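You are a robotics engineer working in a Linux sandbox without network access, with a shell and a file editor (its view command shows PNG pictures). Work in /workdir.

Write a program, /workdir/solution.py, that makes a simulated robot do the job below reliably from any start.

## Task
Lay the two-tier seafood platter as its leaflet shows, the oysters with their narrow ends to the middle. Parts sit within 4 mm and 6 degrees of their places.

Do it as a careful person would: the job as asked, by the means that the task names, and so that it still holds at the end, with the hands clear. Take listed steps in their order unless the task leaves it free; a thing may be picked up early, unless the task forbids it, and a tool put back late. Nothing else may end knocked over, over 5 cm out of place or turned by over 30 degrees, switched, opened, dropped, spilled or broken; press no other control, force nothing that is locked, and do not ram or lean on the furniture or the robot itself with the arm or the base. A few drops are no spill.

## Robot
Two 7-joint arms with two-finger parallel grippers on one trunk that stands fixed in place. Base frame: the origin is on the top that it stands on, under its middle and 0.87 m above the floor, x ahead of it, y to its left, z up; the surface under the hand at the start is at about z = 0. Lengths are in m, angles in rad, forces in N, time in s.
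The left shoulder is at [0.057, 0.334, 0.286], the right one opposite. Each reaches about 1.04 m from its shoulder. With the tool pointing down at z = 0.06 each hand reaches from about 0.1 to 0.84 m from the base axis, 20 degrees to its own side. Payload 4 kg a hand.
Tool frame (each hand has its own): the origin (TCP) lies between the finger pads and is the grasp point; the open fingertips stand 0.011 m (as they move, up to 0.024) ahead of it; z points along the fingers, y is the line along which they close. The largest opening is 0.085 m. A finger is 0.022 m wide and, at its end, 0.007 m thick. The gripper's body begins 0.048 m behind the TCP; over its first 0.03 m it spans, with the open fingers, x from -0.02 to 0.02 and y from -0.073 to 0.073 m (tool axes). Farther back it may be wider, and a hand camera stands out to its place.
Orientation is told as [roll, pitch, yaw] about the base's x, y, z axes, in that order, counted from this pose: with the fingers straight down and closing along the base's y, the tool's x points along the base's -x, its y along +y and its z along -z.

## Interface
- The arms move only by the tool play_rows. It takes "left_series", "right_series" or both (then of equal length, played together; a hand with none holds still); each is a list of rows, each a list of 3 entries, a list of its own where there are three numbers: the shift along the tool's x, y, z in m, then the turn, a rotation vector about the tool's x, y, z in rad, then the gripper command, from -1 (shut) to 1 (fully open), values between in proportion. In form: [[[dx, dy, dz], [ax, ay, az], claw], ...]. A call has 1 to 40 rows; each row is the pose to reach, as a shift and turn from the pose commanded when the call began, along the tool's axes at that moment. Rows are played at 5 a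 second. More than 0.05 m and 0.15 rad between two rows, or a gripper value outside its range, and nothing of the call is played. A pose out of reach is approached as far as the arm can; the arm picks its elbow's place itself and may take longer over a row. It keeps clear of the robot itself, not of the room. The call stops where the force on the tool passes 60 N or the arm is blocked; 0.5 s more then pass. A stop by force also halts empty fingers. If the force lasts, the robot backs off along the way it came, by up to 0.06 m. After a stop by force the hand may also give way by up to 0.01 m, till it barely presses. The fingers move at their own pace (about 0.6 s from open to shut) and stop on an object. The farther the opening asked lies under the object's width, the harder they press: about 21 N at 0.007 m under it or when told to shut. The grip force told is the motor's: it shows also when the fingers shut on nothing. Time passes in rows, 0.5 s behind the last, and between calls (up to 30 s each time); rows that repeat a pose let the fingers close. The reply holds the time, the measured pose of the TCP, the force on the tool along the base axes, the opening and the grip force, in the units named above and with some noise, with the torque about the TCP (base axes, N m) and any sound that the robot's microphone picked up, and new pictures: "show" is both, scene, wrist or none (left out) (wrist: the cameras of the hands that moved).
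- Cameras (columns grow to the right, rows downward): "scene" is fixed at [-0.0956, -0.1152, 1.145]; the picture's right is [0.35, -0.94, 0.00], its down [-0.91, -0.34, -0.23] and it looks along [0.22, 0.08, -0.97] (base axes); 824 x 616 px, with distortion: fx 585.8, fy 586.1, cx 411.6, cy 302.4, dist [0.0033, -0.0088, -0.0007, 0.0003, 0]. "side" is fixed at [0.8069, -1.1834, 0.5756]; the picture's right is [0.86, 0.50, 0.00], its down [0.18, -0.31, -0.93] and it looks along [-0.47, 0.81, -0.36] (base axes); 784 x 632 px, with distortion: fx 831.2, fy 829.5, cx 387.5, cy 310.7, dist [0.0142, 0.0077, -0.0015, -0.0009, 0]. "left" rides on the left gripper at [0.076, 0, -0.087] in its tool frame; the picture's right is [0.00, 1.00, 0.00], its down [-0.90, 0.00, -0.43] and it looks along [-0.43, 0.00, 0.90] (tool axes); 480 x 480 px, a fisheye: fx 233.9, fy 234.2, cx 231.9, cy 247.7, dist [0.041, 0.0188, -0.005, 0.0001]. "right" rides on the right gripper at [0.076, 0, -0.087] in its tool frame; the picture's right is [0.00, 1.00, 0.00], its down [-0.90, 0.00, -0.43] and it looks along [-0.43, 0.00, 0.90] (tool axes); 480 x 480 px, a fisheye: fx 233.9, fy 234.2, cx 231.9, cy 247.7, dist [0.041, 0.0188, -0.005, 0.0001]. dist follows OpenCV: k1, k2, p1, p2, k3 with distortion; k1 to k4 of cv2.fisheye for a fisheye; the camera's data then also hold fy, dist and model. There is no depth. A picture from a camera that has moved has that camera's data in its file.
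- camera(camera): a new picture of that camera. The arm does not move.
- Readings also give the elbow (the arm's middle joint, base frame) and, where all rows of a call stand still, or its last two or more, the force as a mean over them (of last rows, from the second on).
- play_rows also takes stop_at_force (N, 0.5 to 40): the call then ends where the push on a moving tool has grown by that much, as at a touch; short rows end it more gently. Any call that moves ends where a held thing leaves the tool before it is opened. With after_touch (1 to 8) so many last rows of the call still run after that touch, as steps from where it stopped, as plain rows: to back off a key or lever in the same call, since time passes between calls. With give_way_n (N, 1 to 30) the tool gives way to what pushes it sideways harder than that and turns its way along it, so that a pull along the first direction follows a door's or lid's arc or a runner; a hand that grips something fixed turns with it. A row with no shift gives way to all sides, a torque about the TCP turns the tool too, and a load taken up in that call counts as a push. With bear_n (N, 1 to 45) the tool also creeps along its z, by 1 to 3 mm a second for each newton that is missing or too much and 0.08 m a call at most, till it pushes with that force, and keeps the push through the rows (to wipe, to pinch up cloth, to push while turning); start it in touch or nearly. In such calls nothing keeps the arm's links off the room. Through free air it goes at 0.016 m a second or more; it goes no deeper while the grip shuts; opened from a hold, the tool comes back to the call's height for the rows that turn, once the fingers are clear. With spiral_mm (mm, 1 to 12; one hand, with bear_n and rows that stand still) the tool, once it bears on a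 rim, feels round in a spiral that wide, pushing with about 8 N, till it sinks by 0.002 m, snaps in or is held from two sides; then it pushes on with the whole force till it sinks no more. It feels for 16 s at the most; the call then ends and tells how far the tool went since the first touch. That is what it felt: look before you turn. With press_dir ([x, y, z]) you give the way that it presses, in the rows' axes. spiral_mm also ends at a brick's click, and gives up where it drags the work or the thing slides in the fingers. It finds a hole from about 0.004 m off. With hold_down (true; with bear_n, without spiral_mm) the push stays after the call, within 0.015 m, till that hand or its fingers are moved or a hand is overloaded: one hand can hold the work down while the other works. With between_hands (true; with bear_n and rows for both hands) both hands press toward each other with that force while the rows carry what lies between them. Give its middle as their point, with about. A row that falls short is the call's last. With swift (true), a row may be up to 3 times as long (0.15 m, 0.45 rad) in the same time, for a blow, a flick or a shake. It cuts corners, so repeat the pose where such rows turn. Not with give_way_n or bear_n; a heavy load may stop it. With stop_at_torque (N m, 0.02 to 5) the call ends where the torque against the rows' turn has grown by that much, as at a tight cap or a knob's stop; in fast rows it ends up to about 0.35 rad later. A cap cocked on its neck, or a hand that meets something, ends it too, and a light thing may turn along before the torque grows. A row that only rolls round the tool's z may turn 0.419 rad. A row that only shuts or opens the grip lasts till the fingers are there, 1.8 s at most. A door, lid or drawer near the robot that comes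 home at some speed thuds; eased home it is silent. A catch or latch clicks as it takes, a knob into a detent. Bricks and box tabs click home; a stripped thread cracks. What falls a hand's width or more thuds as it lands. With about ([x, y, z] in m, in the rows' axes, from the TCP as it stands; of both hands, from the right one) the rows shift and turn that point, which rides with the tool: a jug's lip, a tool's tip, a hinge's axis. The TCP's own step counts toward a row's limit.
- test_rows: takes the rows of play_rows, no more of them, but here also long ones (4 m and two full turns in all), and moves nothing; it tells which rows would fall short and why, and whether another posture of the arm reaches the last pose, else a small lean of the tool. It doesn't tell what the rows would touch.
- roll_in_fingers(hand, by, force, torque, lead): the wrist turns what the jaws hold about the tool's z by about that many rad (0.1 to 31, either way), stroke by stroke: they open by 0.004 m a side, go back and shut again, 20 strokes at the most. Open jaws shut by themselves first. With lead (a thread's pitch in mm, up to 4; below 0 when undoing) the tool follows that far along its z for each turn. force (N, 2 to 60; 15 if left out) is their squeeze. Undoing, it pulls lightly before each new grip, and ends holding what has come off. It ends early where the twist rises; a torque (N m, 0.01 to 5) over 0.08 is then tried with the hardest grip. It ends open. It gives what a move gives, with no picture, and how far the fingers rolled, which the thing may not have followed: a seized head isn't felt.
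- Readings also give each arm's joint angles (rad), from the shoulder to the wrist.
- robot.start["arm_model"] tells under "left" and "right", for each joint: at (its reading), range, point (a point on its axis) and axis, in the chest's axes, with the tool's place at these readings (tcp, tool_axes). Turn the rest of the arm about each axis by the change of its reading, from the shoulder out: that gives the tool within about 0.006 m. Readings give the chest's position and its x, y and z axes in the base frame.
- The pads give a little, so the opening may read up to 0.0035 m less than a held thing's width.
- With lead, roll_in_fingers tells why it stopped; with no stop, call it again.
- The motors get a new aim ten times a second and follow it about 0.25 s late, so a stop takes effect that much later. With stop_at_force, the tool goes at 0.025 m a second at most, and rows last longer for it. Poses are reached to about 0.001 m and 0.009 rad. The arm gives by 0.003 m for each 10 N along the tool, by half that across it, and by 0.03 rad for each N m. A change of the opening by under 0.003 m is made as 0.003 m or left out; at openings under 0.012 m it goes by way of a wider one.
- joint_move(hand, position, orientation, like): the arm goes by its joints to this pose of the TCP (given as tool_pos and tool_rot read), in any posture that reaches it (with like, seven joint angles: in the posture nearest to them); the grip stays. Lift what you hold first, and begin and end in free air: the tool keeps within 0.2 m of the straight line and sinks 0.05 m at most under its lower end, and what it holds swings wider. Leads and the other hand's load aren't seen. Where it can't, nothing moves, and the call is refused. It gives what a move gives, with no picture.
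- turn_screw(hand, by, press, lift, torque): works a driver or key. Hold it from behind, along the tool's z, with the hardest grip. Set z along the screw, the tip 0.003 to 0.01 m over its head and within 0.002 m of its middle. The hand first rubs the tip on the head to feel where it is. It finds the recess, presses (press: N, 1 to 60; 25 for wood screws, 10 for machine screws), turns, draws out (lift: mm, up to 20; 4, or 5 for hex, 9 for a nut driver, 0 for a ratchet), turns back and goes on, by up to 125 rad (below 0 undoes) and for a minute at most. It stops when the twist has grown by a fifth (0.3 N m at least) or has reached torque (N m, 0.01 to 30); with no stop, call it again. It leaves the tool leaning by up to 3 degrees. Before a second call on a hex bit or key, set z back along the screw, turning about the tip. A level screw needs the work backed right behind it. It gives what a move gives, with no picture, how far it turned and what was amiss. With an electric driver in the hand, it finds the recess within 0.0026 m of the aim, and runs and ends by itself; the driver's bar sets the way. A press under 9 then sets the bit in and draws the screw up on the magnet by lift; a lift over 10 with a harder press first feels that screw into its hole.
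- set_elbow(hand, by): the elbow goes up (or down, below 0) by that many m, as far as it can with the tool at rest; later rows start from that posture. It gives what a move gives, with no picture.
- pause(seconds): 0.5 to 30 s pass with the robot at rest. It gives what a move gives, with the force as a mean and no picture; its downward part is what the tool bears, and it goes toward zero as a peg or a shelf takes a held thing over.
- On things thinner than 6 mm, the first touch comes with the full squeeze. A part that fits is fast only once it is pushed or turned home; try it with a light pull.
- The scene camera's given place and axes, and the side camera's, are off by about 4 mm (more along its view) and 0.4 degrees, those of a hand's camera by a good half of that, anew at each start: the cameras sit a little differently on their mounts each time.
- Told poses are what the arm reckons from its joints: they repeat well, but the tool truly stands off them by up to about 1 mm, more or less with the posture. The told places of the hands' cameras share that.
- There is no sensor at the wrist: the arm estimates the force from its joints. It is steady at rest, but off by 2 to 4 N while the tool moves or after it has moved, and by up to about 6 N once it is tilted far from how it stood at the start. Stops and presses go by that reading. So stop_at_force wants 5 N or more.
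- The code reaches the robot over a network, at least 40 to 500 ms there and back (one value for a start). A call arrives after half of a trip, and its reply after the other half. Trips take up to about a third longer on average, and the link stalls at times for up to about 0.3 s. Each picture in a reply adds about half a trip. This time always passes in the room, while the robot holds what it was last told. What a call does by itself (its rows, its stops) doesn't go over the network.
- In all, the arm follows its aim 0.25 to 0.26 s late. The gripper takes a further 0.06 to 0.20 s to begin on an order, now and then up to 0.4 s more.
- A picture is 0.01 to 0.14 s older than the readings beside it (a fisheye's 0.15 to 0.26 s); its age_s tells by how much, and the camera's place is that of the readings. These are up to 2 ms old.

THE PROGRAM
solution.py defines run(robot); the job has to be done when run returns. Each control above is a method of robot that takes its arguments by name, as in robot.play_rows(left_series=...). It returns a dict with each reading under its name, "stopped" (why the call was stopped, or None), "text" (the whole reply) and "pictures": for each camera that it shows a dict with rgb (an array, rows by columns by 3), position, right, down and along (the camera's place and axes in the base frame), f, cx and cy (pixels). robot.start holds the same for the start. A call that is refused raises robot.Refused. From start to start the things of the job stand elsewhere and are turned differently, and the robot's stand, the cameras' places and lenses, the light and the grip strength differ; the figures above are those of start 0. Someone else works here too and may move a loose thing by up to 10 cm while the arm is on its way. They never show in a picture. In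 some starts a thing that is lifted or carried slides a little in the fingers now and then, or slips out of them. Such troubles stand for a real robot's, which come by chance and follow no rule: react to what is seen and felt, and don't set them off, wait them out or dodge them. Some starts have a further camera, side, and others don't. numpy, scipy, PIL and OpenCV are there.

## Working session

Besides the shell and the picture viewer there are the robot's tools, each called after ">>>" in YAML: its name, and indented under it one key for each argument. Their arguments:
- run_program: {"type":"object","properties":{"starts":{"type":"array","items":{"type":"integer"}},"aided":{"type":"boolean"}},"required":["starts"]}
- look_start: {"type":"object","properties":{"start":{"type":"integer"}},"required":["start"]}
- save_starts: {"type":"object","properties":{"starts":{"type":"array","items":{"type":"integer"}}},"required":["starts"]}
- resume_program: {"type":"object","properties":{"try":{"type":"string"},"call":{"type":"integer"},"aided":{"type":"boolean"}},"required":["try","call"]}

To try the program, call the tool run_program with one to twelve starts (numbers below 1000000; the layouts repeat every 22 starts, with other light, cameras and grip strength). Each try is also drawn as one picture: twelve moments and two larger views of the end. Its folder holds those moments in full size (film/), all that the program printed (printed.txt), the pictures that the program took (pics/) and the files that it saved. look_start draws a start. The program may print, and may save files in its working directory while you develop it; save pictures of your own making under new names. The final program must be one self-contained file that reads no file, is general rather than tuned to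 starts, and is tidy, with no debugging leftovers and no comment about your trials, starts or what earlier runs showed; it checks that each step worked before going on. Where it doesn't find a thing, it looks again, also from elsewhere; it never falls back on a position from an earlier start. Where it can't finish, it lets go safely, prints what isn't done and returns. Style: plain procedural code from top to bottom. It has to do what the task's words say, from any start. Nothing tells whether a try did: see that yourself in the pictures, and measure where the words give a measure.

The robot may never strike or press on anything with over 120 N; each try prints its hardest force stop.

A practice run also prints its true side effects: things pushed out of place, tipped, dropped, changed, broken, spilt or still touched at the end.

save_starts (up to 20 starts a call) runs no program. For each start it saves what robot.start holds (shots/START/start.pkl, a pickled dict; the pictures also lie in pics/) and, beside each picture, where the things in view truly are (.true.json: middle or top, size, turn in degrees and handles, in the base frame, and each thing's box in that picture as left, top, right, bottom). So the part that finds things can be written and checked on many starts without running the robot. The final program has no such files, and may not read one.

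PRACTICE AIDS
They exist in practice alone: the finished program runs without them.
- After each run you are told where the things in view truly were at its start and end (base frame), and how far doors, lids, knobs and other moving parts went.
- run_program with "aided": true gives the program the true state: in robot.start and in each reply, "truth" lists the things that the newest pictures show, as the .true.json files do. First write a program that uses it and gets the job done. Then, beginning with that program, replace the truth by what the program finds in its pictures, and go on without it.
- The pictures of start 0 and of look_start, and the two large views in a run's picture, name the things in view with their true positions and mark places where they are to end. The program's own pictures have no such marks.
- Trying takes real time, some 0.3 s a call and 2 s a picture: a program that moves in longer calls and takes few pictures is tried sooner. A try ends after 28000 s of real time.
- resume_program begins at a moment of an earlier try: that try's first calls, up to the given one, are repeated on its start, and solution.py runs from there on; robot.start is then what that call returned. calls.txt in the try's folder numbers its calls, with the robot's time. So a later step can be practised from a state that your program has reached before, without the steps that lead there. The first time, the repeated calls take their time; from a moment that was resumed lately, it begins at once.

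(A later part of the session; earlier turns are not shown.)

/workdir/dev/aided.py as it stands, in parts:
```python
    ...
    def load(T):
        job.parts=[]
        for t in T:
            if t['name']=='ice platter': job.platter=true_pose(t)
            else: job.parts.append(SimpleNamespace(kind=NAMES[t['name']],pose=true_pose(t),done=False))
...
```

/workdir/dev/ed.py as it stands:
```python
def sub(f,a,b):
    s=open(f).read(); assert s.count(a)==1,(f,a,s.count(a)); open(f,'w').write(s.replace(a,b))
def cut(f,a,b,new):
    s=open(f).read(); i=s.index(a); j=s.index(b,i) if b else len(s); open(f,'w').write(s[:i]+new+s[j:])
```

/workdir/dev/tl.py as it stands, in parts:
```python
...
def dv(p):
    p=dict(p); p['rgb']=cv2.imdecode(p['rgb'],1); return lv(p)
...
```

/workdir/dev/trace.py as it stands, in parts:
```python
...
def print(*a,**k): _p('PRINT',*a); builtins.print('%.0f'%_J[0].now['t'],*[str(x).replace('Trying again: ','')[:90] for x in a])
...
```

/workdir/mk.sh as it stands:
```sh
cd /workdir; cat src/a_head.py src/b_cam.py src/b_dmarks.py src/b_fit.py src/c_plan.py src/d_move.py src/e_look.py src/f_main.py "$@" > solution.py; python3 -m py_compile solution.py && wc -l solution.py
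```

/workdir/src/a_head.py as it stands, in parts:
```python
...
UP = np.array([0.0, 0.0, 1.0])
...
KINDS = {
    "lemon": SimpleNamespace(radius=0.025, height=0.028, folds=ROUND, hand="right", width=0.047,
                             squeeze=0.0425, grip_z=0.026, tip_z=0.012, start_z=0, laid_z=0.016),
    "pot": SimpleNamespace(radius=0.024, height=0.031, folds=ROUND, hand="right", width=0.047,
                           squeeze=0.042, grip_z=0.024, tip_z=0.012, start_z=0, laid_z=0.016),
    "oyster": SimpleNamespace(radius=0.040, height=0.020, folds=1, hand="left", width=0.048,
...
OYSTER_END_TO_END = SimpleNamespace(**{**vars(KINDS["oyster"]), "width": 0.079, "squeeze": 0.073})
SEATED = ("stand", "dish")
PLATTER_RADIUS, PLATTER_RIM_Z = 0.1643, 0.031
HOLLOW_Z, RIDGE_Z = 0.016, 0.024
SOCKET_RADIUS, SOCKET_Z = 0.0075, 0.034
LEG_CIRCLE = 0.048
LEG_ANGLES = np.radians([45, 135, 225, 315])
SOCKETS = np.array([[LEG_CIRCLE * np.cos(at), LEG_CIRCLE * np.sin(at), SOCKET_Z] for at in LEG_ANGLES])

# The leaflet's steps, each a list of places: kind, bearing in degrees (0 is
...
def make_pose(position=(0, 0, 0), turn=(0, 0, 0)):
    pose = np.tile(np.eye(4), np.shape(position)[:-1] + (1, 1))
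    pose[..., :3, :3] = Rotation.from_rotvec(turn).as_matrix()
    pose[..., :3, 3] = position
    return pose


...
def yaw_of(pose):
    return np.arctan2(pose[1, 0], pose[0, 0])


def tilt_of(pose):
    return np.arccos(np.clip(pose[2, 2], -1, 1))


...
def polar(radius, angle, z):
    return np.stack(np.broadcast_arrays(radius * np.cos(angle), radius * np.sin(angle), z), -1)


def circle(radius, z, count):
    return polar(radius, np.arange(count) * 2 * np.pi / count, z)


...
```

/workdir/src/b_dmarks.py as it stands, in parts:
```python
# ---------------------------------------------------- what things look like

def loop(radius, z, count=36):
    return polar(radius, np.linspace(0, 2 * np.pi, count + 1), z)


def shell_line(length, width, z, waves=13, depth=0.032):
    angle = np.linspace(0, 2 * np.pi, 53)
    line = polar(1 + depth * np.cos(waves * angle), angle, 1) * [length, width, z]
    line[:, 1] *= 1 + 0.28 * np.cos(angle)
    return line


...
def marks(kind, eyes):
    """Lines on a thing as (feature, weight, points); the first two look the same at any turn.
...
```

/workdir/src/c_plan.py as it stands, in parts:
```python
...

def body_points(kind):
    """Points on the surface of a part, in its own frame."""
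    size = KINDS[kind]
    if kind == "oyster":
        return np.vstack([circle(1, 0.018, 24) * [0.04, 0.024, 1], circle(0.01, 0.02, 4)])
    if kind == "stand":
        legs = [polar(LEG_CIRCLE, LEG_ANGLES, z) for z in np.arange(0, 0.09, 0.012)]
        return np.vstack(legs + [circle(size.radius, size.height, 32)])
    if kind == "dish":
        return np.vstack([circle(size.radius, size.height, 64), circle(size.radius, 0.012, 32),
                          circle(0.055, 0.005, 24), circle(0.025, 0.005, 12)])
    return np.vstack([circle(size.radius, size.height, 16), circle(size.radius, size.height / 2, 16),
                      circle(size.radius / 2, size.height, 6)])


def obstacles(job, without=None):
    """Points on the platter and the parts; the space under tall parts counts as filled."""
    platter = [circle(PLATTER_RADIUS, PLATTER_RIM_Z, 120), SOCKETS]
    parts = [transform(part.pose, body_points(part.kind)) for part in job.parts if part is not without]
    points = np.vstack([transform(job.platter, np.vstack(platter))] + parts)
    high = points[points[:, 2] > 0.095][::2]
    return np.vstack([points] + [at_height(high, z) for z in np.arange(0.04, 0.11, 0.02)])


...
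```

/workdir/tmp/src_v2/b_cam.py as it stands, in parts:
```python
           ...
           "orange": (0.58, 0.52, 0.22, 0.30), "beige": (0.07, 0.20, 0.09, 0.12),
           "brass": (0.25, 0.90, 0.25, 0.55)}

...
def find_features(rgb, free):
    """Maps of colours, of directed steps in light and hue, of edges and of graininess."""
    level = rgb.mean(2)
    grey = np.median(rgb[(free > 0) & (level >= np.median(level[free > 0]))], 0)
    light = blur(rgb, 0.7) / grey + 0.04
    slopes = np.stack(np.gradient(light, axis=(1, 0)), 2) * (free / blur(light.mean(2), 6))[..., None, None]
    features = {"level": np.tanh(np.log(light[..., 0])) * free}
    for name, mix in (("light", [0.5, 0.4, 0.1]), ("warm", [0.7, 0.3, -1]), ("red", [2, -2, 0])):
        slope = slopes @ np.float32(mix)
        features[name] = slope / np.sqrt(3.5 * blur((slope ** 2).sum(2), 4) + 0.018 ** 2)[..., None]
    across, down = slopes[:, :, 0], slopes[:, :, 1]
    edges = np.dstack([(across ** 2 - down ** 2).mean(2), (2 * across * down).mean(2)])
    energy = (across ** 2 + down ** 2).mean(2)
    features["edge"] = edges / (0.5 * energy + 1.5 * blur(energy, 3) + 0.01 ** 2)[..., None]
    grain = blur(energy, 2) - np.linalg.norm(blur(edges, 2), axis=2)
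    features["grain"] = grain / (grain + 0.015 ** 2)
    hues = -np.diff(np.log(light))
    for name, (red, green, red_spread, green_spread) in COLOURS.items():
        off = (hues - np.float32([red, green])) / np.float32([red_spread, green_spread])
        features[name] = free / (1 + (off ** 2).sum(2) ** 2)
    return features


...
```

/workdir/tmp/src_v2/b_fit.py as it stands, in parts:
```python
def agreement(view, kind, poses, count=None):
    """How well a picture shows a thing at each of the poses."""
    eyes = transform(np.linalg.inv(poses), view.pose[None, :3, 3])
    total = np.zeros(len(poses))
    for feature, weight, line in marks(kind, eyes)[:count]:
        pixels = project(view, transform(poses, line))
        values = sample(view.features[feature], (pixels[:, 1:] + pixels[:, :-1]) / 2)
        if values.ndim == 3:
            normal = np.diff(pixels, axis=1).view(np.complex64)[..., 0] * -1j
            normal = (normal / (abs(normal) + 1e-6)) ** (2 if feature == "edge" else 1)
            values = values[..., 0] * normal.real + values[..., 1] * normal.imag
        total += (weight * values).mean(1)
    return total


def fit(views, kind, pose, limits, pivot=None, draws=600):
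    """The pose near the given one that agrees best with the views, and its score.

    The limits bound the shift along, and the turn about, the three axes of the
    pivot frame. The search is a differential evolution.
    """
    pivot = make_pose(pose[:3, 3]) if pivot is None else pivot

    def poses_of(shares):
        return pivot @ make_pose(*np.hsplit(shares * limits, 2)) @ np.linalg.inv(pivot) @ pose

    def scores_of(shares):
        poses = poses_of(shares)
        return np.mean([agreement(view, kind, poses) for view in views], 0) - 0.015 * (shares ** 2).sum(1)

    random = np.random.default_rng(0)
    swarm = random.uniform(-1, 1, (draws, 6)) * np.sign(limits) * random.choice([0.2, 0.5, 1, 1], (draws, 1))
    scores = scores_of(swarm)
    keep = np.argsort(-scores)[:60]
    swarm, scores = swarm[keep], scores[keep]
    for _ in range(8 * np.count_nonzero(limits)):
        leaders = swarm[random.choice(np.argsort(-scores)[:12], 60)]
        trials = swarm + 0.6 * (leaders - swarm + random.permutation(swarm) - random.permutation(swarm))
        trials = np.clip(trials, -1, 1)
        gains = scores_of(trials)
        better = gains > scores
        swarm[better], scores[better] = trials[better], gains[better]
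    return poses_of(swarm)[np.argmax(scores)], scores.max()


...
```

View /workdir/tmp/a.png

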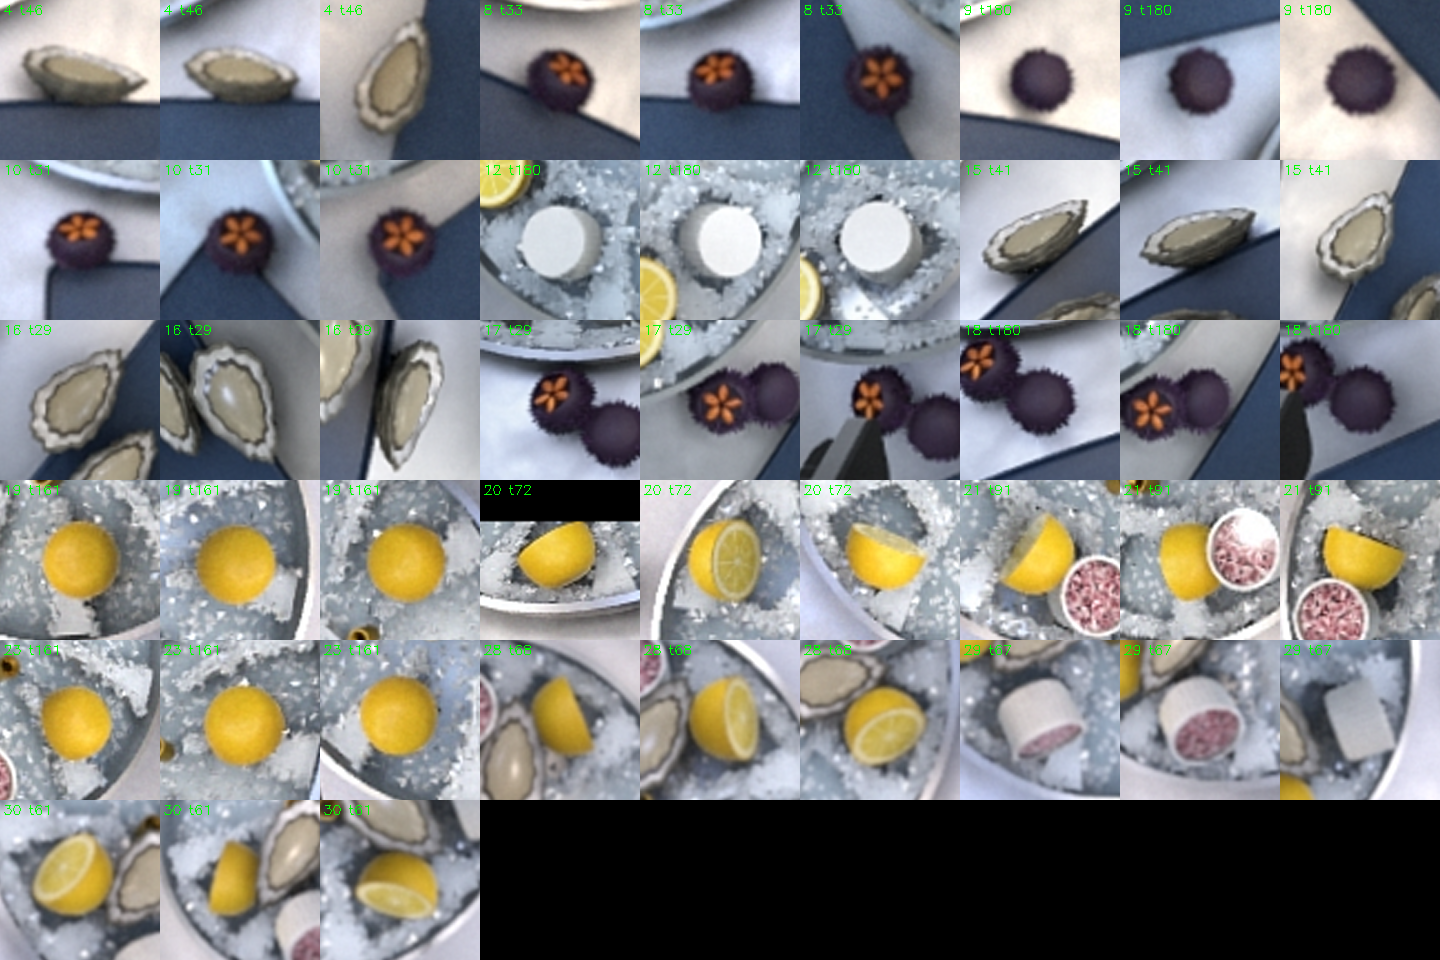

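```bash
cd /workdir && rm -rf tmp/src_v3 && cp -r src tmp/src_v3 && cat > tmp/e1.py <<'EOF'
exec(open('dev/ed.py').read())
f='src/c_plan.py'
cut(f,"def body_points","def obstacles",'''def body_points(kind):
    """Points on the surface of a part, in its own frame."""
    size = KINDS[kind]
    if kind == "stand":
        legs = [polar(LEG_CIRCLE, LEG_ANGLES, z) for z in np.arange(0, 0.09, 0.012)]
        return np.vstack(legs + [circle(size.radius, size.height, 32)])
    if kind == "dish":
        return np.vstack([circle(size.radius, size.height, 64), circle(size.radius, 0.012, 32),
                          circle(0.055, 0.005, 24), circle(0.025, 0, 12)])
    rim = shell_line(0.039, 0.023, 1, depth=0)[:-1:2] if kind == "oyster" else circle(size.radius, 1, 20)
    return np.vstack([rim * [share, share, z] for share, z in PROFILES[kind]] + [circle(0.009, size.height, 5)])


''')
sub('src/a_head.py','''SEATED = ("stand", "dish")
''','''SEATED = ("stand", "dish")

# The sides of the solid parts, as shares of their full width at some heights.
PROFILES = {"lemon": [(0.4, 0), (0.75, 0.007), (0.94, 0.017), (1, 0.028)],
            "pot": [(0.92, 0), (1, 0.031)],
            "oyster": [(0.35, 0), (0.8, 0.009), (1, 0.02)],
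            "urchin": [(0.42, 0), (0.82, 0.005), (0.97, 0.013), (0.87, 0.021), (0.62, 0.027)]}
''')
f='src/b_cam.py'
sub(f,'''           "brass": (0.25, 0.90, 0.25, 0.55)}''','''           "brass": (0.25, 0.90, 0.25, 0.55), "rind": (0.2, 1.3, 0.2, 0.9),
           "purple": (0.22, -0.2, 0.2, 0.2), "shell": (0.08, 0.27, 0.12, 0.2)}''')
f='src/b_dmarks.py'
open(f,'a').write('''def unit(vectors):
    return vectors / np.linalg.norm(vectors, axis=-1, keepdims=True)


def outline(points, eyes):
    """The outline of a convex body round the origin, as each of the eyes sees it."""
    compass = loop(1, 0, 24)[:, :2]
    across = unit(np.cross(eyes, [1, 0.1, 0.01]))
    ways = compass @ np.concatenate([across, np.cross(unit(eyes), across)], 1)
    nearness = 1 + eyes @ points.T / (eyes ** 2).sum(2, keepdims=True)
    extents = (ways.astype(np.float32) @ (points.T * nearness).astype(np.float32)).max(2)
    return ways * (extents[:, None] / np.maximum(compass @ compass.T, 0.01, dtype=np.float32)).min(2)[..., None]


def tumbled_marks(kind, eyes):
    """The marks of a solid part that may lie any way up: its outline, and its top where that shows."""
    middle = KINDS[kind].height / 2 * UP
    line = outline(body_points(kind) - middle, eyes - middle)
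    colour, weight, steps = SKINS[kind]
    shows = np.clip(2.5 * unit(eyes - 2 * middle)[..., 2] - 0.4, 0, 1)
    return [(colour, weight, middle + 0.7 * line), (colour, -0.7 * weight, middle + 1.35 * line),
            *((feature, weight, middle + line) for feature, weight in steps.items()),
            *((feature, 0.6 * weight * shows, top) for feature, weight, top in marks(kind, eyes)),
            ("free", -0.22 * shows, middle + 0.3 * line)]


''')
sub(f,'''what things look like

''','''what things look like

# The outsides of the solid parts: a feature that they have, its weight, and the weights of steps at their outlines.
SKINS = {"lemon": ("rind", 0.35, {"warm": 0.5}), "pot": ("grain", -0.2, {"edge": 0.9}),
         "oyster": ("shell", 0.3, {"edge": 0.5, "warm": 0.2}), "urchin": ("purple", 0.35, {"edge": 0.3, "red": 0.3})}


''')
sub('src/b_cam.py','''{"level": np.tanh''','''{"free": free, "level": np.tanh''')
f='src/b_fit.py'
sub(f,"def agreement(view, kind, poses, count=None):","def agreement(view, kind, poses, count=None, tumbled=False):")
sub(f,"in marks(kind, eyes)[:count]:","in (tumbled_marks if tumbled and kind in SKINS else marks)(kind, eyes)[:count]:")
sub(f,"pivot=None, draws=600):","pivot=None, draws=600, tumbled=False):")
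sub(f,"agreement(view, kind, poses) for view","agreement(view, kind, poses, None, tumbled) for view")
EOF
python3 tmp/e1.py; cat > tmp/t1.py <<'EOF'
exec(open('/workdir/dev/all.py').read())
D=pickle.load(open('tmp/odd.pkl','rb')); res={}
def tumble(views,kind,pose):
    for lim,dr in (([0.015,0.015,0.015,3,3,3],20000),([0.004,0.004,0.004,3,3,3],8000),([0.003,0.003,0.003,.4,.4,.7],1500)):
        pose,score=fit(views,kind,pose,lim,pose@make_pose(KINDS[kind].height/2*UP),dr,True)
    return pose,score
for i,(k,sel) in list(enumerate(D.items()))[int(sys.argv[1])::2]:
    views=[dv(p) for p in sel]; h=KINDS[k[1]].height/2; t0=time.time()
    P,s=tumble(views,k[1],make_pose(np.array(k[2])-h*UP+[0.006,-0.006,-0.005],UP))
    print(i,k[1],'true',k[3],k[4],'fit %.0f %.0f'%(np.degrees(tilt_of(P)),np.degrees(yaw_of(P))),((P[:3]@[0,0,h,1]-k[2])*1000).round(),'%.2f'%s,np.array([agreement(v,k[1],P[None],None,True)[0] for v in views]).round(2),'%.0fs'%(time.time()-t0),flush=True)
EOF
export OMP_NUM_THREADS=1; python3 tmp/t1.py 0 > tmp/o1 & python3 tmp/t1.py 1 > tmp/o2; wait; cat tmp/o1 tmp/o2 | sort -k2,2 -k4,4n
```

```text
0 lemon true 1 163.0 fit 2 66 [-1.  0.  1.] 0.69 [0.66 0.63 0.77] 3s
6 lemon true 8 -16.0 fit 21 71 [ 2. -3. -1.] 0.30 [0.22 0.44 0.24] 3s
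11 lemon true 11 15.0 fit 8 61 [-0.  0.  1.] 0.63 [0.68 0.89 0.3 ] 3s
24 lemon true 13 160.0 fit 10 62 [ 1. -0. -1.] 0.67 [0.59 0.8  0.63] 4s
1 lemon true 23 -23.0 fit 20 95 [-0.  1. -1.] 0.67 [0.7  0.64 0.67] 4s
30 lemon true 61 -64.0 fit 59 94 [-1. -1.  2.] 0.75 [0.81 0.73 0.73] 3s
28 lemon true 68 -48.0 fit 67 100 [0. 0. 0.] 0.78 [0.77 0.75 0.83] 3s
20 lemon true 72 -179.0 fit 70 43 [ 0. -0.  1.] 0.75 [0.75 0.83 0.68] 6s
21 lemon true 91 -109.0 fit 94 68 [1. 0. 2.] 0.66 [0.64 0.54 0.79] 3s
19 lemon true 161 0.0 fit 162 95 [-1. -5.  2.] 0.80 [0.8  0.79 0.81] 3s
23 lemon true 161 -5.0 fit 167 40 [-0.  0.  3.] 0.82 [0.82 0.81 0.81] 3s
27 oyster true 0 78.0 fit 33 76 [ 5. -2. -2.] 0.51 [0.52 0.51 0.5 ] 4s
31 oyster true 0 125.0 fit 0 124 [ 0. -0. -3.] 0.64 [0.63 0.58 0.7 ] 4s
5 oyster true 0 -21.0 fit 4 -21 [-1.  0. -2.] 0.71 [0.69 0.68 0.76] 7s
2 oyster true 2 -147.0 fit 97 21 [ 1. -2.  0.] 0.50 [0.42 0.54 0.55] 5s
26 oyster true 12 78.0 fit 103 83 [-1.  5.  4.] 0.47 [0.53 0.5  0.38] 4s
25 oyster true 17 -131.0 fit 20 -131 [2. 0. 0.] 0.63 [0.5  0.73 0.67] 4s
13 oyster true 23 -30.0 fit 88 155 [-2. -3.  0.] 0.51 [0.6  0.35 0.6 ] 5s
14 oyster true 23 5.0 fit 35 10 [ 1. -4. -1.] 0.42 [0.43 0.49 0.37] 5s
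3 oyster true 24 -30.0 fit 129 -33 [ 1. -7.  3.] 0.57 [0.55 0.64 0.52] 5s
16 oyster true 29 6.0 fit 103 5 [ 2. -2.  3.] 0.50 [0.56 0.48 0.47] 4s
15 oyster true 41 2.0 fit 121 -3 [-1. -3. -3.] 0.55 [0.56 0.53 0.56] 4s
4 oyster true 46 -22.0 fit 117 -24 [-4. -3. -4.] 0.57 [0.47 0.59 0.66] 4s
22 pot true 0 -79.0 fit 0 64 [ 0. -0.  2.] 0.75 [0.76 0.71 0.78] 3s
29 pot true 67 -69.0 fit 67 21 [-0.  0. -0.] 0.75 [0.71 0.88 0.64] 3s
12 pot true 180 -27.0 fit 177 -145 [-0.  1. -3.] 0.56 [0.67 0.56 0.46] 4s
7 urchin true 8 -143.0 fit 7 74 [ 0.  0. -0.] 0.76 [0.82 0.73 0.71] 5s
17 urchin true 29 -139.0 fit 27 8 [-0.  1. -0.] 0.62 [0.62 0.74 0.48] 4s
10 urchin true 31 -85.0 fit 30 -161 [-0.  1. -0.] 0.84 [0.8  0.88 0.85] 5s
8 urchin true 33 -149.0 fit 32 73 [ 0.  1. -1.] 0.84 [0.73 0.85 0.93] 5s
18 urchin true 180 -174.0 fit 165 -72 [-1.  1.  0.] 0.62 [0.64 0.53 0.69] 4s
9 urchin true 180 -165.0 fit 176 -148 [-0. -1.  0.] 0.58 [0.5  0.81 0.44] 4s
```

```bash
cd /workdir && ls -la . src dev tmp | head -120 && wc -l src/*.py && cat mk.sh
```

```text
.:
total 116
drwxr-xr-x 10 agent agent  4096 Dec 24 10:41 .
drwxr-xr-x 22 root  root   4096 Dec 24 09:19 ..
drwxr-xr-x  2 agent agent  4096 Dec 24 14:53 __pycache__
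drwxr-xr-x  2 agent agent  4096 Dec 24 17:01 dev
-rw-r--r--  1 agent agent   204 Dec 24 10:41 mk.sh
drwxr-xr-x  2 agent agent  4096 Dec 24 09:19 pics
drwxr-xr-x 40 agent agent  4096 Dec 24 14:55 runs
drwxr-xr-x 24 agent agent  4096 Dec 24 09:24 shots
-rw-r--r--  1 agent agent 71152 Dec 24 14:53 solution.py
drwxr-xr-x  2 agent agent  4096 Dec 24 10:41 src
drwxr-xr-x  3 agent agent  4096 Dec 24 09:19 start0
drwxr-xr-x  5 agent agent  4096 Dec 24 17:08 tmp

dev:
total 84
drwxr-xr-x  2 agent agent 4096 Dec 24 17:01 .
drwxr-xr-x 10 agent agent 4096 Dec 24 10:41 ..
-rw-r--r--  1 agent agent 6550 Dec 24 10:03 aided.py
-rw-r--r--  1 agent agent  127 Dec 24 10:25 all.py
-rw-r--r--  1 agent agent 2210 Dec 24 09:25 base.py
-rw-r--r--  1 agent agent  221 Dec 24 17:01 br.sh
-rw-r--r--  1 agent agent 1124 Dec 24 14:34 chk.py
-rw-r--r--  1 agent agent  235 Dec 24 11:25 ed.py
-rw-r--r--  1 agent agent  195 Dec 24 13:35 ev.sh
-rw-r--r--  1 agent agent 1404 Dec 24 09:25 ex1.py
-rw-r--r--  1 agent agent 2747 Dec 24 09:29 ex2.py
-rw-r--r--  1 agent agent 1521 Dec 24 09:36 ex3.py
-rw-r--r--  1 agent agent 2395 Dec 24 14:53 inject.py
-rw-r--r--  1 agent agent 1174 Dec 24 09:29 kin.py
-rw-r--r--  1 agent agent 7485 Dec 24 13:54 mock.py
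-rw-r--r--  1 agent agent 1347 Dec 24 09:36 mot.py
-rw-r--r--  1 agent agent 4973 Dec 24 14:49 tl.py
-rw-r--r--  1 agent agent 3975 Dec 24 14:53 trace.py

src:
total 92
drwxr-xr-x  2 agent agent  4096 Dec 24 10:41 .
drwxr-xr-x 10 agent agent  4096 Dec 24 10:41 ..
-rw-r--r--  1 agent agent  5229 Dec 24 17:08 a_head.py
-rw-r--r--  1 agent agent  4853 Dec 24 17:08 b_cam.py
-rw-r--r--  1 agent agent  5093 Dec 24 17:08 b_dmarks.py
-rw-r--r--  1 agent agent  2889 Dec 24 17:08 b_fit.py
-rw-r--r--  1 agent agent 17663 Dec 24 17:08 c_plan.py
-rw-r--r--  1 agent agent  4820 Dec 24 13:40 d_move.py
-rw-r--r--  1 agent agent 14969 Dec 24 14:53 e_look.py
-rw-r--r--  1 agent agent 11432 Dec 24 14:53 f_main.py

tmp:
total 320924
drwxr-xr-x  5 agent agent      4096 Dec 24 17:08 .
drwxr-xr-x 10 agent agent      4096 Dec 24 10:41 ..
-rw-r--r--  1 agent agent   2000128 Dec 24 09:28 Z.npy
-rw-r--r--  1 agent agent   1905536 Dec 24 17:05 a.png
-rw-r--r--  1 agent agent       868 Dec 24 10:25 c1.py
-rw-r--r--  1 agent agent      2156 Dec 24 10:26 c2.py
-rw-r--r--  1 agent agent      1446 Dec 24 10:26 c3.py
-rw-r--r--  1 agent agent       586 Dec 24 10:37 col.py
-rw-r--r--  1 agent agent      4162 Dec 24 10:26 corr.pkl
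-rw-r--r--  1 agent agent      1301 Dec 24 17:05 ds.py
-rw-r--r--  1 agent agent      3768 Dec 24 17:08 e1.py
-rw-r--r--  1 agent agent      1131 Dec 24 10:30 f1.py
-rw-r--r--  1 agent agent      1167 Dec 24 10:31 f2.py
-rw-r--r--  1 agent agent       601 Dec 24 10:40 g1.py
-rw-r--r--  1 agent agent 201060323 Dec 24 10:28 items.pkl
-rw-r--r--  1 agent agent       869 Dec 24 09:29 k.py
-rw-r--r--  1 agent agent       628 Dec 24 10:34 l1.py
-rw-r--r--  1 agent agent      1572 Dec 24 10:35 l2.py
-rw-r--r--  1 agent agent  20280128 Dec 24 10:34 leaf.npy
-rw-r--r--  1 agent agent  61271020 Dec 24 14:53 log.pkl
-rw-r--r--  1 agent agent   2982344 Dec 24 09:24 m0.png
-rw-r--r--  1 agent agent      6980 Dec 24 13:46 m0.txt
-rw-r--r--  1 agent agent       467 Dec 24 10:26 m1.py
-rw-r--r--  1 agent agent      8636 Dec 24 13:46 m1.txt
-rw-r--r--  1 agent agent   2936991 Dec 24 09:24 m12.png
-rw-r--r--  1 agent agent   1972016 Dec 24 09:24 m18.png
-rw-r--r--  1 agent agent      2359 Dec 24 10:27 m2.py
-rw-r--r--  1 agent agent       745 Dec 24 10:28 m3.py
-rw-r--r--  1 agent agent      2527 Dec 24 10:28 m4.py
-rw-r--r--  1 agent agent      1936 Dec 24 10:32 m5.py
-rw-r--r--  1 agent agent   2966357 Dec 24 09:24 m6.png
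-rw-r--r--  1 agent agent      1222 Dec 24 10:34 m6.py
-rw-r--r--  1 agent agent       454 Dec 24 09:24 mont.py
-rw-r--r--  1 agent agent       504 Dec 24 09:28 o.py
-rw-r--r--  1 agent agent      1154 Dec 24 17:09 o1
-rw-r--r--  1 agent agent      1154 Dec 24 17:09 o2
-rw-r--r--  1 agent agent  28501864 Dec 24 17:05 odd.pkl
-rw-r--r--  1 agent agent     37886 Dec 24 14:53 out.txt
-rw-r--r--  1 agent agent      1616 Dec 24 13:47 pl.py
-rw-r--r--  1 agent agent      1588 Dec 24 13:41 pl0.txt
-rw-r--r--  1 agent agent      1601 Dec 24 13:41 pl1.txt
-rw-r--r--  1 agent agent       204 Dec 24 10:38 pl8.py
-rw-r--r--  1 agent agent    726835 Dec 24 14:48 ra.pkl
-rw-r--r--  1 agent agent    758811 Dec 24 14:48 rb.pkl
-rw-r--r--  1 agent agent    311514 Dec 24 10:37 s0.pkl
-rw-r--r--  1 agent agent    303268 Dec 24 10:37 s1.pkl
-rw-r--r--  1 agent agent       922 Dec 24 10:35 s1.py
-rw-r--r--  1 agent agent       595 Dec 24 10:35 s2.py
-rw-r--r--  1 agent agent     24186 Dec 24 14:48 sa.pkl
-rw-r--r--  1 agent agent     24960 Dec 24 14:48 sb.pkl
-rw-r--r--  1 agent agent     63297 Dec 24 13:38 so.pkl
-rw-r--r--  1 agent agent    195241 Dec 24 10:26 sock.pkl
drwxr-xr-x  2 agent agent      4096 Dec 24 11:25 src_v1
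drwxr-xr-x  2 agent agent      4096 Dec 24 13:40 src_v2
drwxr-xr-x  2 agent agent      4096 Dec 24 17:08 src_v3
-rw-r--r--  1 agent agent      1205 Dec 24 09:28 st.py
-rw-r--r--  1 agent agent       832 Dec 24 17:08 t1.py
-rw-r--r--  1 agent agent       461 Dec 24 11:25 t2.py
-rw-r--r--  1 agent agent       396 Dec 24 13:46 top.py
-rw-r--r--  1 agent agent       778 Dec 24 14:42 v1.py
-rw-r--r--  1 agent agent      1140 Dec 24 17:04 v10.py
-rw-r--r--  1 agent agent       958 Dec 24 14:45 v2.py
-rw-r--r--  1 agent agent      1369 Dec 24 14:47 v3.py
-rw-r--r--  1 agent agent       891 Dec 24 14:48 v4.py
-rw-r--r--  1 agent agent      1303 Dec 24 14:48 v5.py
-rw-r--r--  1 agent agent       943 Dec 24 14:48 v6.py
-rw-r--r--  1 agent agent       895 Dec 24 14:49 v7.py
-rw-r--r--  1 agent agent       324 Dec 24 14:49 v8.py
-rw-r--r--  1 agent agent       358 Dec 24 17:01 v9.py
  139 src/a_head.py
   92 src/b_cam.py
   96 src/b_dmarks.py
   58 src/b_fit.py
  345 src/c_plan.py
  114 src/d_move.py
  320 src/e_look.py
  257 src/f_main.py
 1421 total
cd /workdir; cat src/a_head.py src/b_cam.py src/b_dmarks.py src/b_fit.py src/c_plan.py src/d_move.py src/e_look.py src/f_main.py "$@" > solution.py; python3 -m py_compile solution.py && wc -l solution.py
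```

```bash
cd /workdir && cat src/a_head.py src/b_cam.py src/b_dmarks.py
```

```text
"""Lay the two-tier seafood platter in the order of its leaflet.

Lengths are in metres and angles in radians. A pose is a 4 x 4 matrix in the
base frame. A part's own frame has its origin in the middle of its underside.
A stance is a tool pose written as [x, y, z, yaw, pitch, roll].
"""
from dataclasses import dataclass
from types import SimpleNamespace

import cv2
import numpy as np
from scipy.spatial import KDTree
from scipy.spatial.transform import Rotation

HANDS = ("right", "left")
UP = np.array([0.0, 0.0, 1.0])
WIDE_OPEN = 0.085
ROUND = 24

# radius, height: the part's size; folds: how many turns of it look the same;
# width: the opening when it is held; squeeze: the opening asked for then;
# grip_z: the height at which the pads meet it; tip_z: how low the fingertips
# may reach beside it; start_z, laid_z: how high it stands before and after.
KINDS = {
    "lemon": SimpleNamespace(radius=0.025, height=0.028, folds=ROUND, hand="right", width=0.047,
                             squeeze=0.0425, grip_z=0.026, tip_z=0.012, start_z=0, laid_z=0.016),
    "pot": SimpleNamespace(radius=0.024, height=0.031, folds=ROUND, hand="right", width=0.047,
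                           squeeze=0.042, grip_z=0.024, tip_z=0.012, start_z=0, laid_z=0.016),
    "oyster": SimpleNamespace(radius=0.040, height=0.020, folds=1, hand="left", width=0.048,
                              squeeze=0.043, grip_z=0.017, tip_z=0.010, start_z=0.004, laid_z=0.016),
    "stand": SimpleNamespace(radius=0.051, height=0.100, folds=4, hand="right", width=0.007,
                             squeeze=0, grip_z=0.095, tip_z=0.074, start_z=0, laid_z=0.016),
    "dish": SimpleNamespace(radius=0.078, height=0.034, folds=ROUND, hand="right", width=0.004,
                            squeeze=0, grip_z=0.028, tip_z=0.019, start_z=0, laid_z=0.106),
    "urchin": SimpleNamespace(radius=0.024, height=0.027, folds=5, hand="left", width=0.045,
                              squeeze=0.041, grip_z=0.014, tip_z=0.006, start_z=0.004, laid_z=0.124),
}
OYSTER_END_TO_END = SimpleNamespace(**{**vars(KINDS["oyster"]), "width": 0.079, "squeeze": 0.073})
SEATED = ("stand", "dish")

# The sides of the solid parts, as shares of their full width at some heights.
PROFILES = {"lemon": [(0.4, 0), (0.75, 0.007), (0.94, 0.017), (1, 0.028)],
            "pot": [(0.92, 0), (1, 0.031)],
            "oyster": [(0.35, 0), (0.8, 0.009), (1, 0.02)],
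            "urchin": [(0.42, 0), (0.82, 0.005), (0.97, 0.013), (0.87, 0.021), (0.62, 0.027)]}
PLATTER_RADIUS, PLATTER_RIM_Z = 0.1643, 0.031
HOLLOW_Z, RIDGE_Z = 0.016, 0.024
SOCKET_RADIUS, SOCKET_Z = 0.0075, 0.034
LEG_CIRCLE = 0.048
LEG_ANGLES = np.radians([45, 135, 225, 315])
SOCKETS = np.array([[LEG_CIRCLE * np.cos(at), LEG_CIRCLE * np.sin(at), SOCKET_Z] for at in LEG_ANGLES])

# The leaflet's steps, each a list of places: kind, bearing in degrees (0 is
# away from the robot, 90 is to its left) and distance from the platter's middle.
LEAFLET = [
    [("lemon", 54, 0.112), ("lemon", 234, 0.112), ("pot", 90, 0.112), ("pot", 270, 0.112)],
    [("oyster", bearing, 0.112) for bearing in (18, 126, 162, 198, 306, 342)],
    [("stand", 0, 0.0)],
    [("dish", 0, 0.0)],
    [("urchin", bearing, 0.042) for bearing in (60, 180, 300)],
]


@dataclass(eq=False)
class Part:
    """A part as last seen; place is its entry in the leaflet once it lies there."""
    kind: str
    pose: np.ndarray
    place: tuple = None
    doubtful: bool = False


class Trouble(Exception):
    """A step did not go as planned and has to be begun afresh."""


# ---------------------------------------------------------------- geometry

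def wrap(angle, period=2 * np.pi):
    return (angle + period / 2) % period - period / 2


def make_pose(position=(0, 0, 0), turn=(0, 0, 0)):
    pose = np.tile(np.eye(4), np.shape(position)[:-1] + (1, 1))
    pose[..., :3, :3] = Rotation.from_rotvec(turn).as_matrix()
    pose[..., :3, 3] = position
    return pose


def shifted(pose, shift):
    return make_pose(shift) @ pose


def yaw_of(pose):
    return np.arctan2(pose[1, 0], pose[0, 0])


def tilt_of(pose):
    return np.arccos(np.clip(pose[2, 2], -1, 1))


def apart(a, b):
    """The horizontal distance between two poses."""
    return np.linalg.norm(a[:2, 3] - b[:2, 3])


def transform(pose, points):
    return points @ np.swapaxes(pose[..., :3, :3], -1, -2) + pose[..., None, :3, 3]


def polar(radius, angle, z):
    return np.stack(np.broadcast_arrays(radius * np.cos(angle), radius * np.sin(angle), z), -1)


def circle(radius, z, count):
    return polar(radius, np.arange(count) * 2 * np.pi / count, z)


def stance_pose(stance):
    stance = np.asarray(stance, float)
    turns = Rotation.from_euler("ZYX", stance[..., 3:].reshape(-1, 3)).as_matrix()
    pose = np.zeros(stance.shape[:-1] + (4, 4))
    pose[..., :3, :3] = turns.reshape(stance.shape[:-1] + (3, 3)) * [-1, 1, -1]
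    pose[..., :3, 3] = stance[..., :3]
    pose[..., 3, 3] = 1
    return pose


def as_stance(pose):
    turns = Rotation.from_matrix(pose[..., :3, :3] * [-1, 1, -1]).as_euler("ZYX")
    return np.concatenate([pose[..., :3, 3], turns], -1)


def at_height(stance, z):
    stance = np.array(stance, float)
    stance[..., 2] = z
    return stance


# ----------------------------------------------------------------- cameras

# Colours as (log of red over green, log of green over blue), with their spreads.
COLOURS = {"yellow": (0.11, 0.72, 0.15, 0.38), "pink": (0.30, 0.0, 0.16, 0.15),
           "orange": (0.58, 0.52, 0.22, 0.30), "beige": (0.07, 0.20, 0.09, 0.12),
           "brass": (0.25, 0.90, 0.25, 0.55), "rind": (0.2, 1.3, 0.2, 0.9),
           "purple": (0.22, -0.2, 0.2, 0.2), "shell": (0.08, 0.27, 0.12, 0.2)}


def project(view, points):
    x, y, z = np.moveaxis((points - view.pose[:3, 3]) @ view.pose[:3, :3], -1, 0).astype(np.float32)
    if view.fisheye:
        k1, k2, k3, k4 = view.dist
        radius = np.sqrt(x * x + y * y) + 1e-9
        angle = np.minimum(np.arctan2(radius, z), 1.6)
        square = angle * angle
        scale = angle * (1 + square * (k1 + square * (k2 + square * (k3 + square * k4)))) / radius
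        u, v = x * scale, y * scale
    else:
        k1, k2, p1, p2, k3 = view.dist
        x, y = np.clip([x, y] / np.maximum(z, 1e-3), -1.3, 1.3)
        square = x * x + y * y
        scale = 1 + square * (k1 + square * (k2 + square * k3))
        u = x * scale + 2 * p1 * x * y + p2 * (square + 2 * x * x)
        v = y * scale + 2 * p2 * x * y + p1 * (square + 2 * y * y)
    return np.stack([u * view.focal[0] + view.centre[0], v * view.focal[1] + view.centre[1]], -1)


def sample(image, pixels):
    flat = pixels.reshape(-1, pixels.shape[-2], 2).astype(np.float32)
    values = cv2.remap(image, flat, None, cv2.INTER_LINEAR)
    return values.reshape(pixels.shape[:-1] + image.shape[2:])


def blur(image, sigma):
    return cv2.GaussianBlur(image, (0, 0), sigma)


def free_pixels(view, opening):
    """Where a hand's picture shows the room rather than its own gripper or the lens's edge."""
    mask = np.zeros(view.rgb.shape[:2], np.uint8)
    lens = project(view, transform(view.pose, circle(np.sin(1.08), np.cos(1.08), 48)))
    cv2.fillPoly(mask, [lens.round().astype(np.int32)], 1)
    half, tip = opening / 2, tip_reach(opening)
    side = np.array([[0.02, 0.55 * half, -0.055], [-0.011, half, tip - 0.04], [-0.011, half, tip],
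                     [0.011, half, tip], [0.011, half + 0.008, tip], [0.011, half + 0.015, tip - 0.021],
                     [0.011, half + 0.016, tip - 0.038], [0.011, half + 0.03, tip - 0.042],
                     [0.02, 0.07, -0.07], [0.02, 0.12, -0.14], [0.02, 0.02, -0.2]])
    gripper = project(view, transform(view.tool, np.vstack([side[::-1], side * [1, -1, 1]])))
    cv2.fillPoly(mask, [gripper.round().astype(np.int32)], 0)
    return cv2.erode(mask, np.ones((7, 7))).astype(np.float32)


def find_features(rgb, free):
    """Maps of colours, of directed steps in light and hue, of edges and of graininess."""
    level = rgb.mean(2)
    grey = np.median(rgb[(free > 0) & (level >= np.median(level[free > 0]))], 0)
    light = blur(rgb, 0.7) / grey + 0.04
    slopes = np.stack(np.gradient(light, axis=(1, 0)), 2) * (free / blur(light.mean(2), 6))[..., None, None]
    features = {"free": free, "level": np.tanh(np.log(light[..., 0])) * free}
    for name, mix in (("light", [0.5, 0.4, 0.1]), ("warm", [0.7, 0.3, -1]), ("red", [2, -2, 0])):
        slope = slopes @ np.float32(mix)
        features[name] = slope / np.sqrt(3.5 * blur((slope ** 2).sum(2), 4) + 0.018 ** 2)[..., None]
    across, down = slopes[:, :, 0], slopes[:, :, 1]
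    edges = np.dstack([(across ** 2 - down ** 2).mean(2), (2 * across * down).mean(2)])
    energy = (across ** 2 + down ** 2).mean(2)
    features["edge"] = edges / (0.5 * energy + 1.5 * blur(energy, 3) + 0.01 ** 2)[..., None]
    grain = blur(energy, 2) - np.linalg.norm(blur(edges, 2), axis=2)
    features["grain"] = grain / (grain + 0.015 ** 2)
    hues = -np.diff(np.log(light))
    for name, (red, green, red_spread, green_spread) in COLOURS.items():
        off = (hues - np.float32([red, green])) / np.float32([red_spread, green_spread])
        features[name] = free / (1 + (off ** 2).sum(2) ** 2)
    return features


def camera_pose(picture):
    axes = np.array([picture["right"], picture["down"], picture["along"]]).T
    return make_pose(picture["position"], Rotation.from_matrix(axes).as_rotvec())


def make_view(picture, pose, tool=None, opening=0):
    """A picture's features together with its camera's pose and lens."""
    view = SimpleNamespace(pose=pose, tool=tool, rgb=picture["rgb"].astype(np.float32),
                           fisheye=picture["model"] == "fisheye", dist=[float(k) for k in picture["dist"]],
                           focal=[float(picture["f"]), float(picture["fy"])],
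                           centre=[float(picture["cx"]), float(picture["cy"])])
    view.free = np.ones_like(view.rgb[..., 0]) if tool is None else free_pixels(view, opening)
    view.features = find_features(view.rgb, view.free)
    return view


# ---------------------------------------------------- what things look like

# The outsides of the solid parts: a feature that they have, its weight, and the weights of steps at their outlines.
SKINS = {"lemon": ("rind", 0.35, {"warm": 0.5}), "pot": ("grain", -0.2, {"edge": 0.9}),
         "oyster": ("shell", 0.3, {"edge": 0.5, "warm": 0.2}), "urchin": ("purple", 0.35, {"edge": 0.3, "red": 0.3})}


def loop(radius, z, count=36):
    return polar(radius, np.linspace(0, 2 * np.pi, count + 1), z)


def shell_line(length, width, z, waves=13, depth=0.032):
    angle = np.linspace(0, 2 * np.pi, 53)
    line = polar(1 + depth * np.cos(waves * angle), angle, 1) * [length, width, z]
    line[:, 1] *= 1 + 0.28 * np.cos(angle)
    return line


def facing(radius, eyes, count=36):
    """Which pieces of an upright round wall turn their outside to the eye."""
    return eyes[:, 0] @ polar(1, (np.arange(count) + 0.5) * 2 * np.pi / count, 0).T > radius


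def leg_line(angle, eyes):
    foot = polar(LEG_CIRCLE, angle, 0)
    aside = np.cross(eyes - foot, UP)
    aside *= 0.0025 / np.linalg.norm(aside, axis=-1, keepdims=True)
    axis = foot + np.outer(np.linspace(0, 0.08, 9), UP)
    return np.concatenate([axis[::-1] + aside, axis - aside], 1)


def marks(kind, eyes):
    """Lines on a thing as (feature, weight, points); the first two look the same at any turn.

    A directed feature counts as positive where it rises towards the inside of its line.
    """
    if kind == "lemon":
        return [("yellow", 0.4, loop(0.013, 0.028, 12)), ("warm", 0.35, loop(0.025, 0.028)),
                ("warm", 0.35, loop(0.019, 0.028)), ("warm", -0.25, loop(0.0227, 0.028))]
    if kind == "pot":
        return [("pink", 0.35, loop(0.013, 0.029, 12)), ("red", 0.35, loop(0.0205, 0.029)),
                ("light", -0.6, loop(0.0214, 0.0315)), ("orange", -0.4, loop(0.006, 0.029, 12))]
    if kind == "urchin":
        star = loop(0.0131 * abs(np.cos(np.linspace(0, 5 * np.pi, 81))) ** 0.7, 0.0256, 80)
        return [("orange", 0.35, loop(0.006, 0.025, 12)), ("warm", 0.2, loop(0.013, 0.0256)), ("light", 0.8, star)]
    if kind == "oyster":
        return [("beige", 0.25, loop(0.009, 0.018, 12)), ("beige", -0.15, loop(0.04, 0.018, 24)),
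                ("light", 0.4, shell_line(0.0252, 0.0135, 0.018)), ("light", -0.45, shell_line(0.029, 0.0165, 0.017)),
                ("light", 0.2, shell_line(0.0359, 0.0203, 0.0205, 9, -0.031))]
    if kind == "dish":
        return [("grain", 0.2, loop(np.linspace(0.04, 0.065, 13), 0.018, 12)),
                ("edge", 0.55, loop(0.0757, 0.034, 60)), ("edge", 0.45, loop(0.0783, 0.034, 60)),
                ("edge", 0.3 * ~facing(0.0755, eyes), loop(0.0755, 0.017)),
                ("edge", 0.3 * facing(0.0782, eyes), loop(0.0772, 0.014))]
    if kind == "stand":
        return [("edge", 0.4, loop(0.0452, 0.1)), ("edge", 0.35, loop(0.0512, 0.1)),
                ("edge", 0.3 * ~facing(0.045, eyes), loop(0.045, 0.088)),
                ("edge", 0.3 * facing(0.051, eyes), loop(0.0512, 0.088)),
                *(("edge", 0.15, leg_line(angle, eyes)) for angle in LEG_ANGLES)]
    socket = [("brass", 0.3, loop(0.005, 0, 8)), ("warm", 0.4, loop(SOCKET_RADIUS, 0, 20)),
              ("light", -0.5, loop(0.0058, 0, 20))]
    if kind == "socket":
        return socket
    ridges = np.cos(10 * (np.arange(60) + 0.5) * np.pi / 30)
    return [("grain", 0.2, loop(0.14, RIDGE_Z)), ("brass", 0.5, loop(LEG_CIRCLE, SOCKET_Z)),
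            ("edge", 0.15, loop(0.158, PLATTER_RIM_Z, 90)), ("edge", 0.15, loop(PLATTER_RADIUS, PLATTER_RIM_Z, 90)),
            ("level", 0.4 * ridges, loop(0.13, RIDGE_Z, 60)),
            *((feature, weight / 6, line + at) for at in SOCKETS for feature, weight, line in socket)]


def unit(vectors):
    return vectors / np.linalg.norm(vectors, axis=-1, keepdims=True)


def outline(points, eyes):
    """The outline of a convex body round the origin, as each of the eyes sees it."""
    compass = loop(1, 0, 24)[:, :2]
    across = unit(np.cross(eyes, [1, 0.1, 0.01]))
    ways = compass @ np.concatenate([across, np.cross(unit(eyes), across)], 1)
    nearness = 1 + eyes @ points.T / (eyes ** 2).sum(2, keepdims=True)
    extents = (ways.astype(np.float32) @ (points.T * nearness).astype(np.float32)).max(2)
    return ways * (extents[:, None] / np.maximum(compass @ compass.T, 0.01, dtype=np.float32)).min(2)[..., None]


def tumbled_marks(kind, eyes):
    """The marks of a solid part that may lie any way up: its outline, and its top where that shows."""
    middle = KINDS[kind].height / 2 * UP
    line = outline(body_points(kind) - middle, eyes - middle)
    colour, weight, steps = SKINS[kind]
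    shows = np.clip(2.5 * unit(eyes - 2 * middle)[..., 2] - 0.4, 0, 1)
    return [(colour, weight, middle + 0.7 * line), (colour, -0.7 * weight, middle + 1.35 * line),
            *((feature, weight, middle + line) for feature, weight in steps.items()),
            *((feature, 0.6 * weight * shows, top) for feature, weight, top in marks(kind, eyes)),
            ("free", -0.22 * shows, middle + 0.3 * line)]
```

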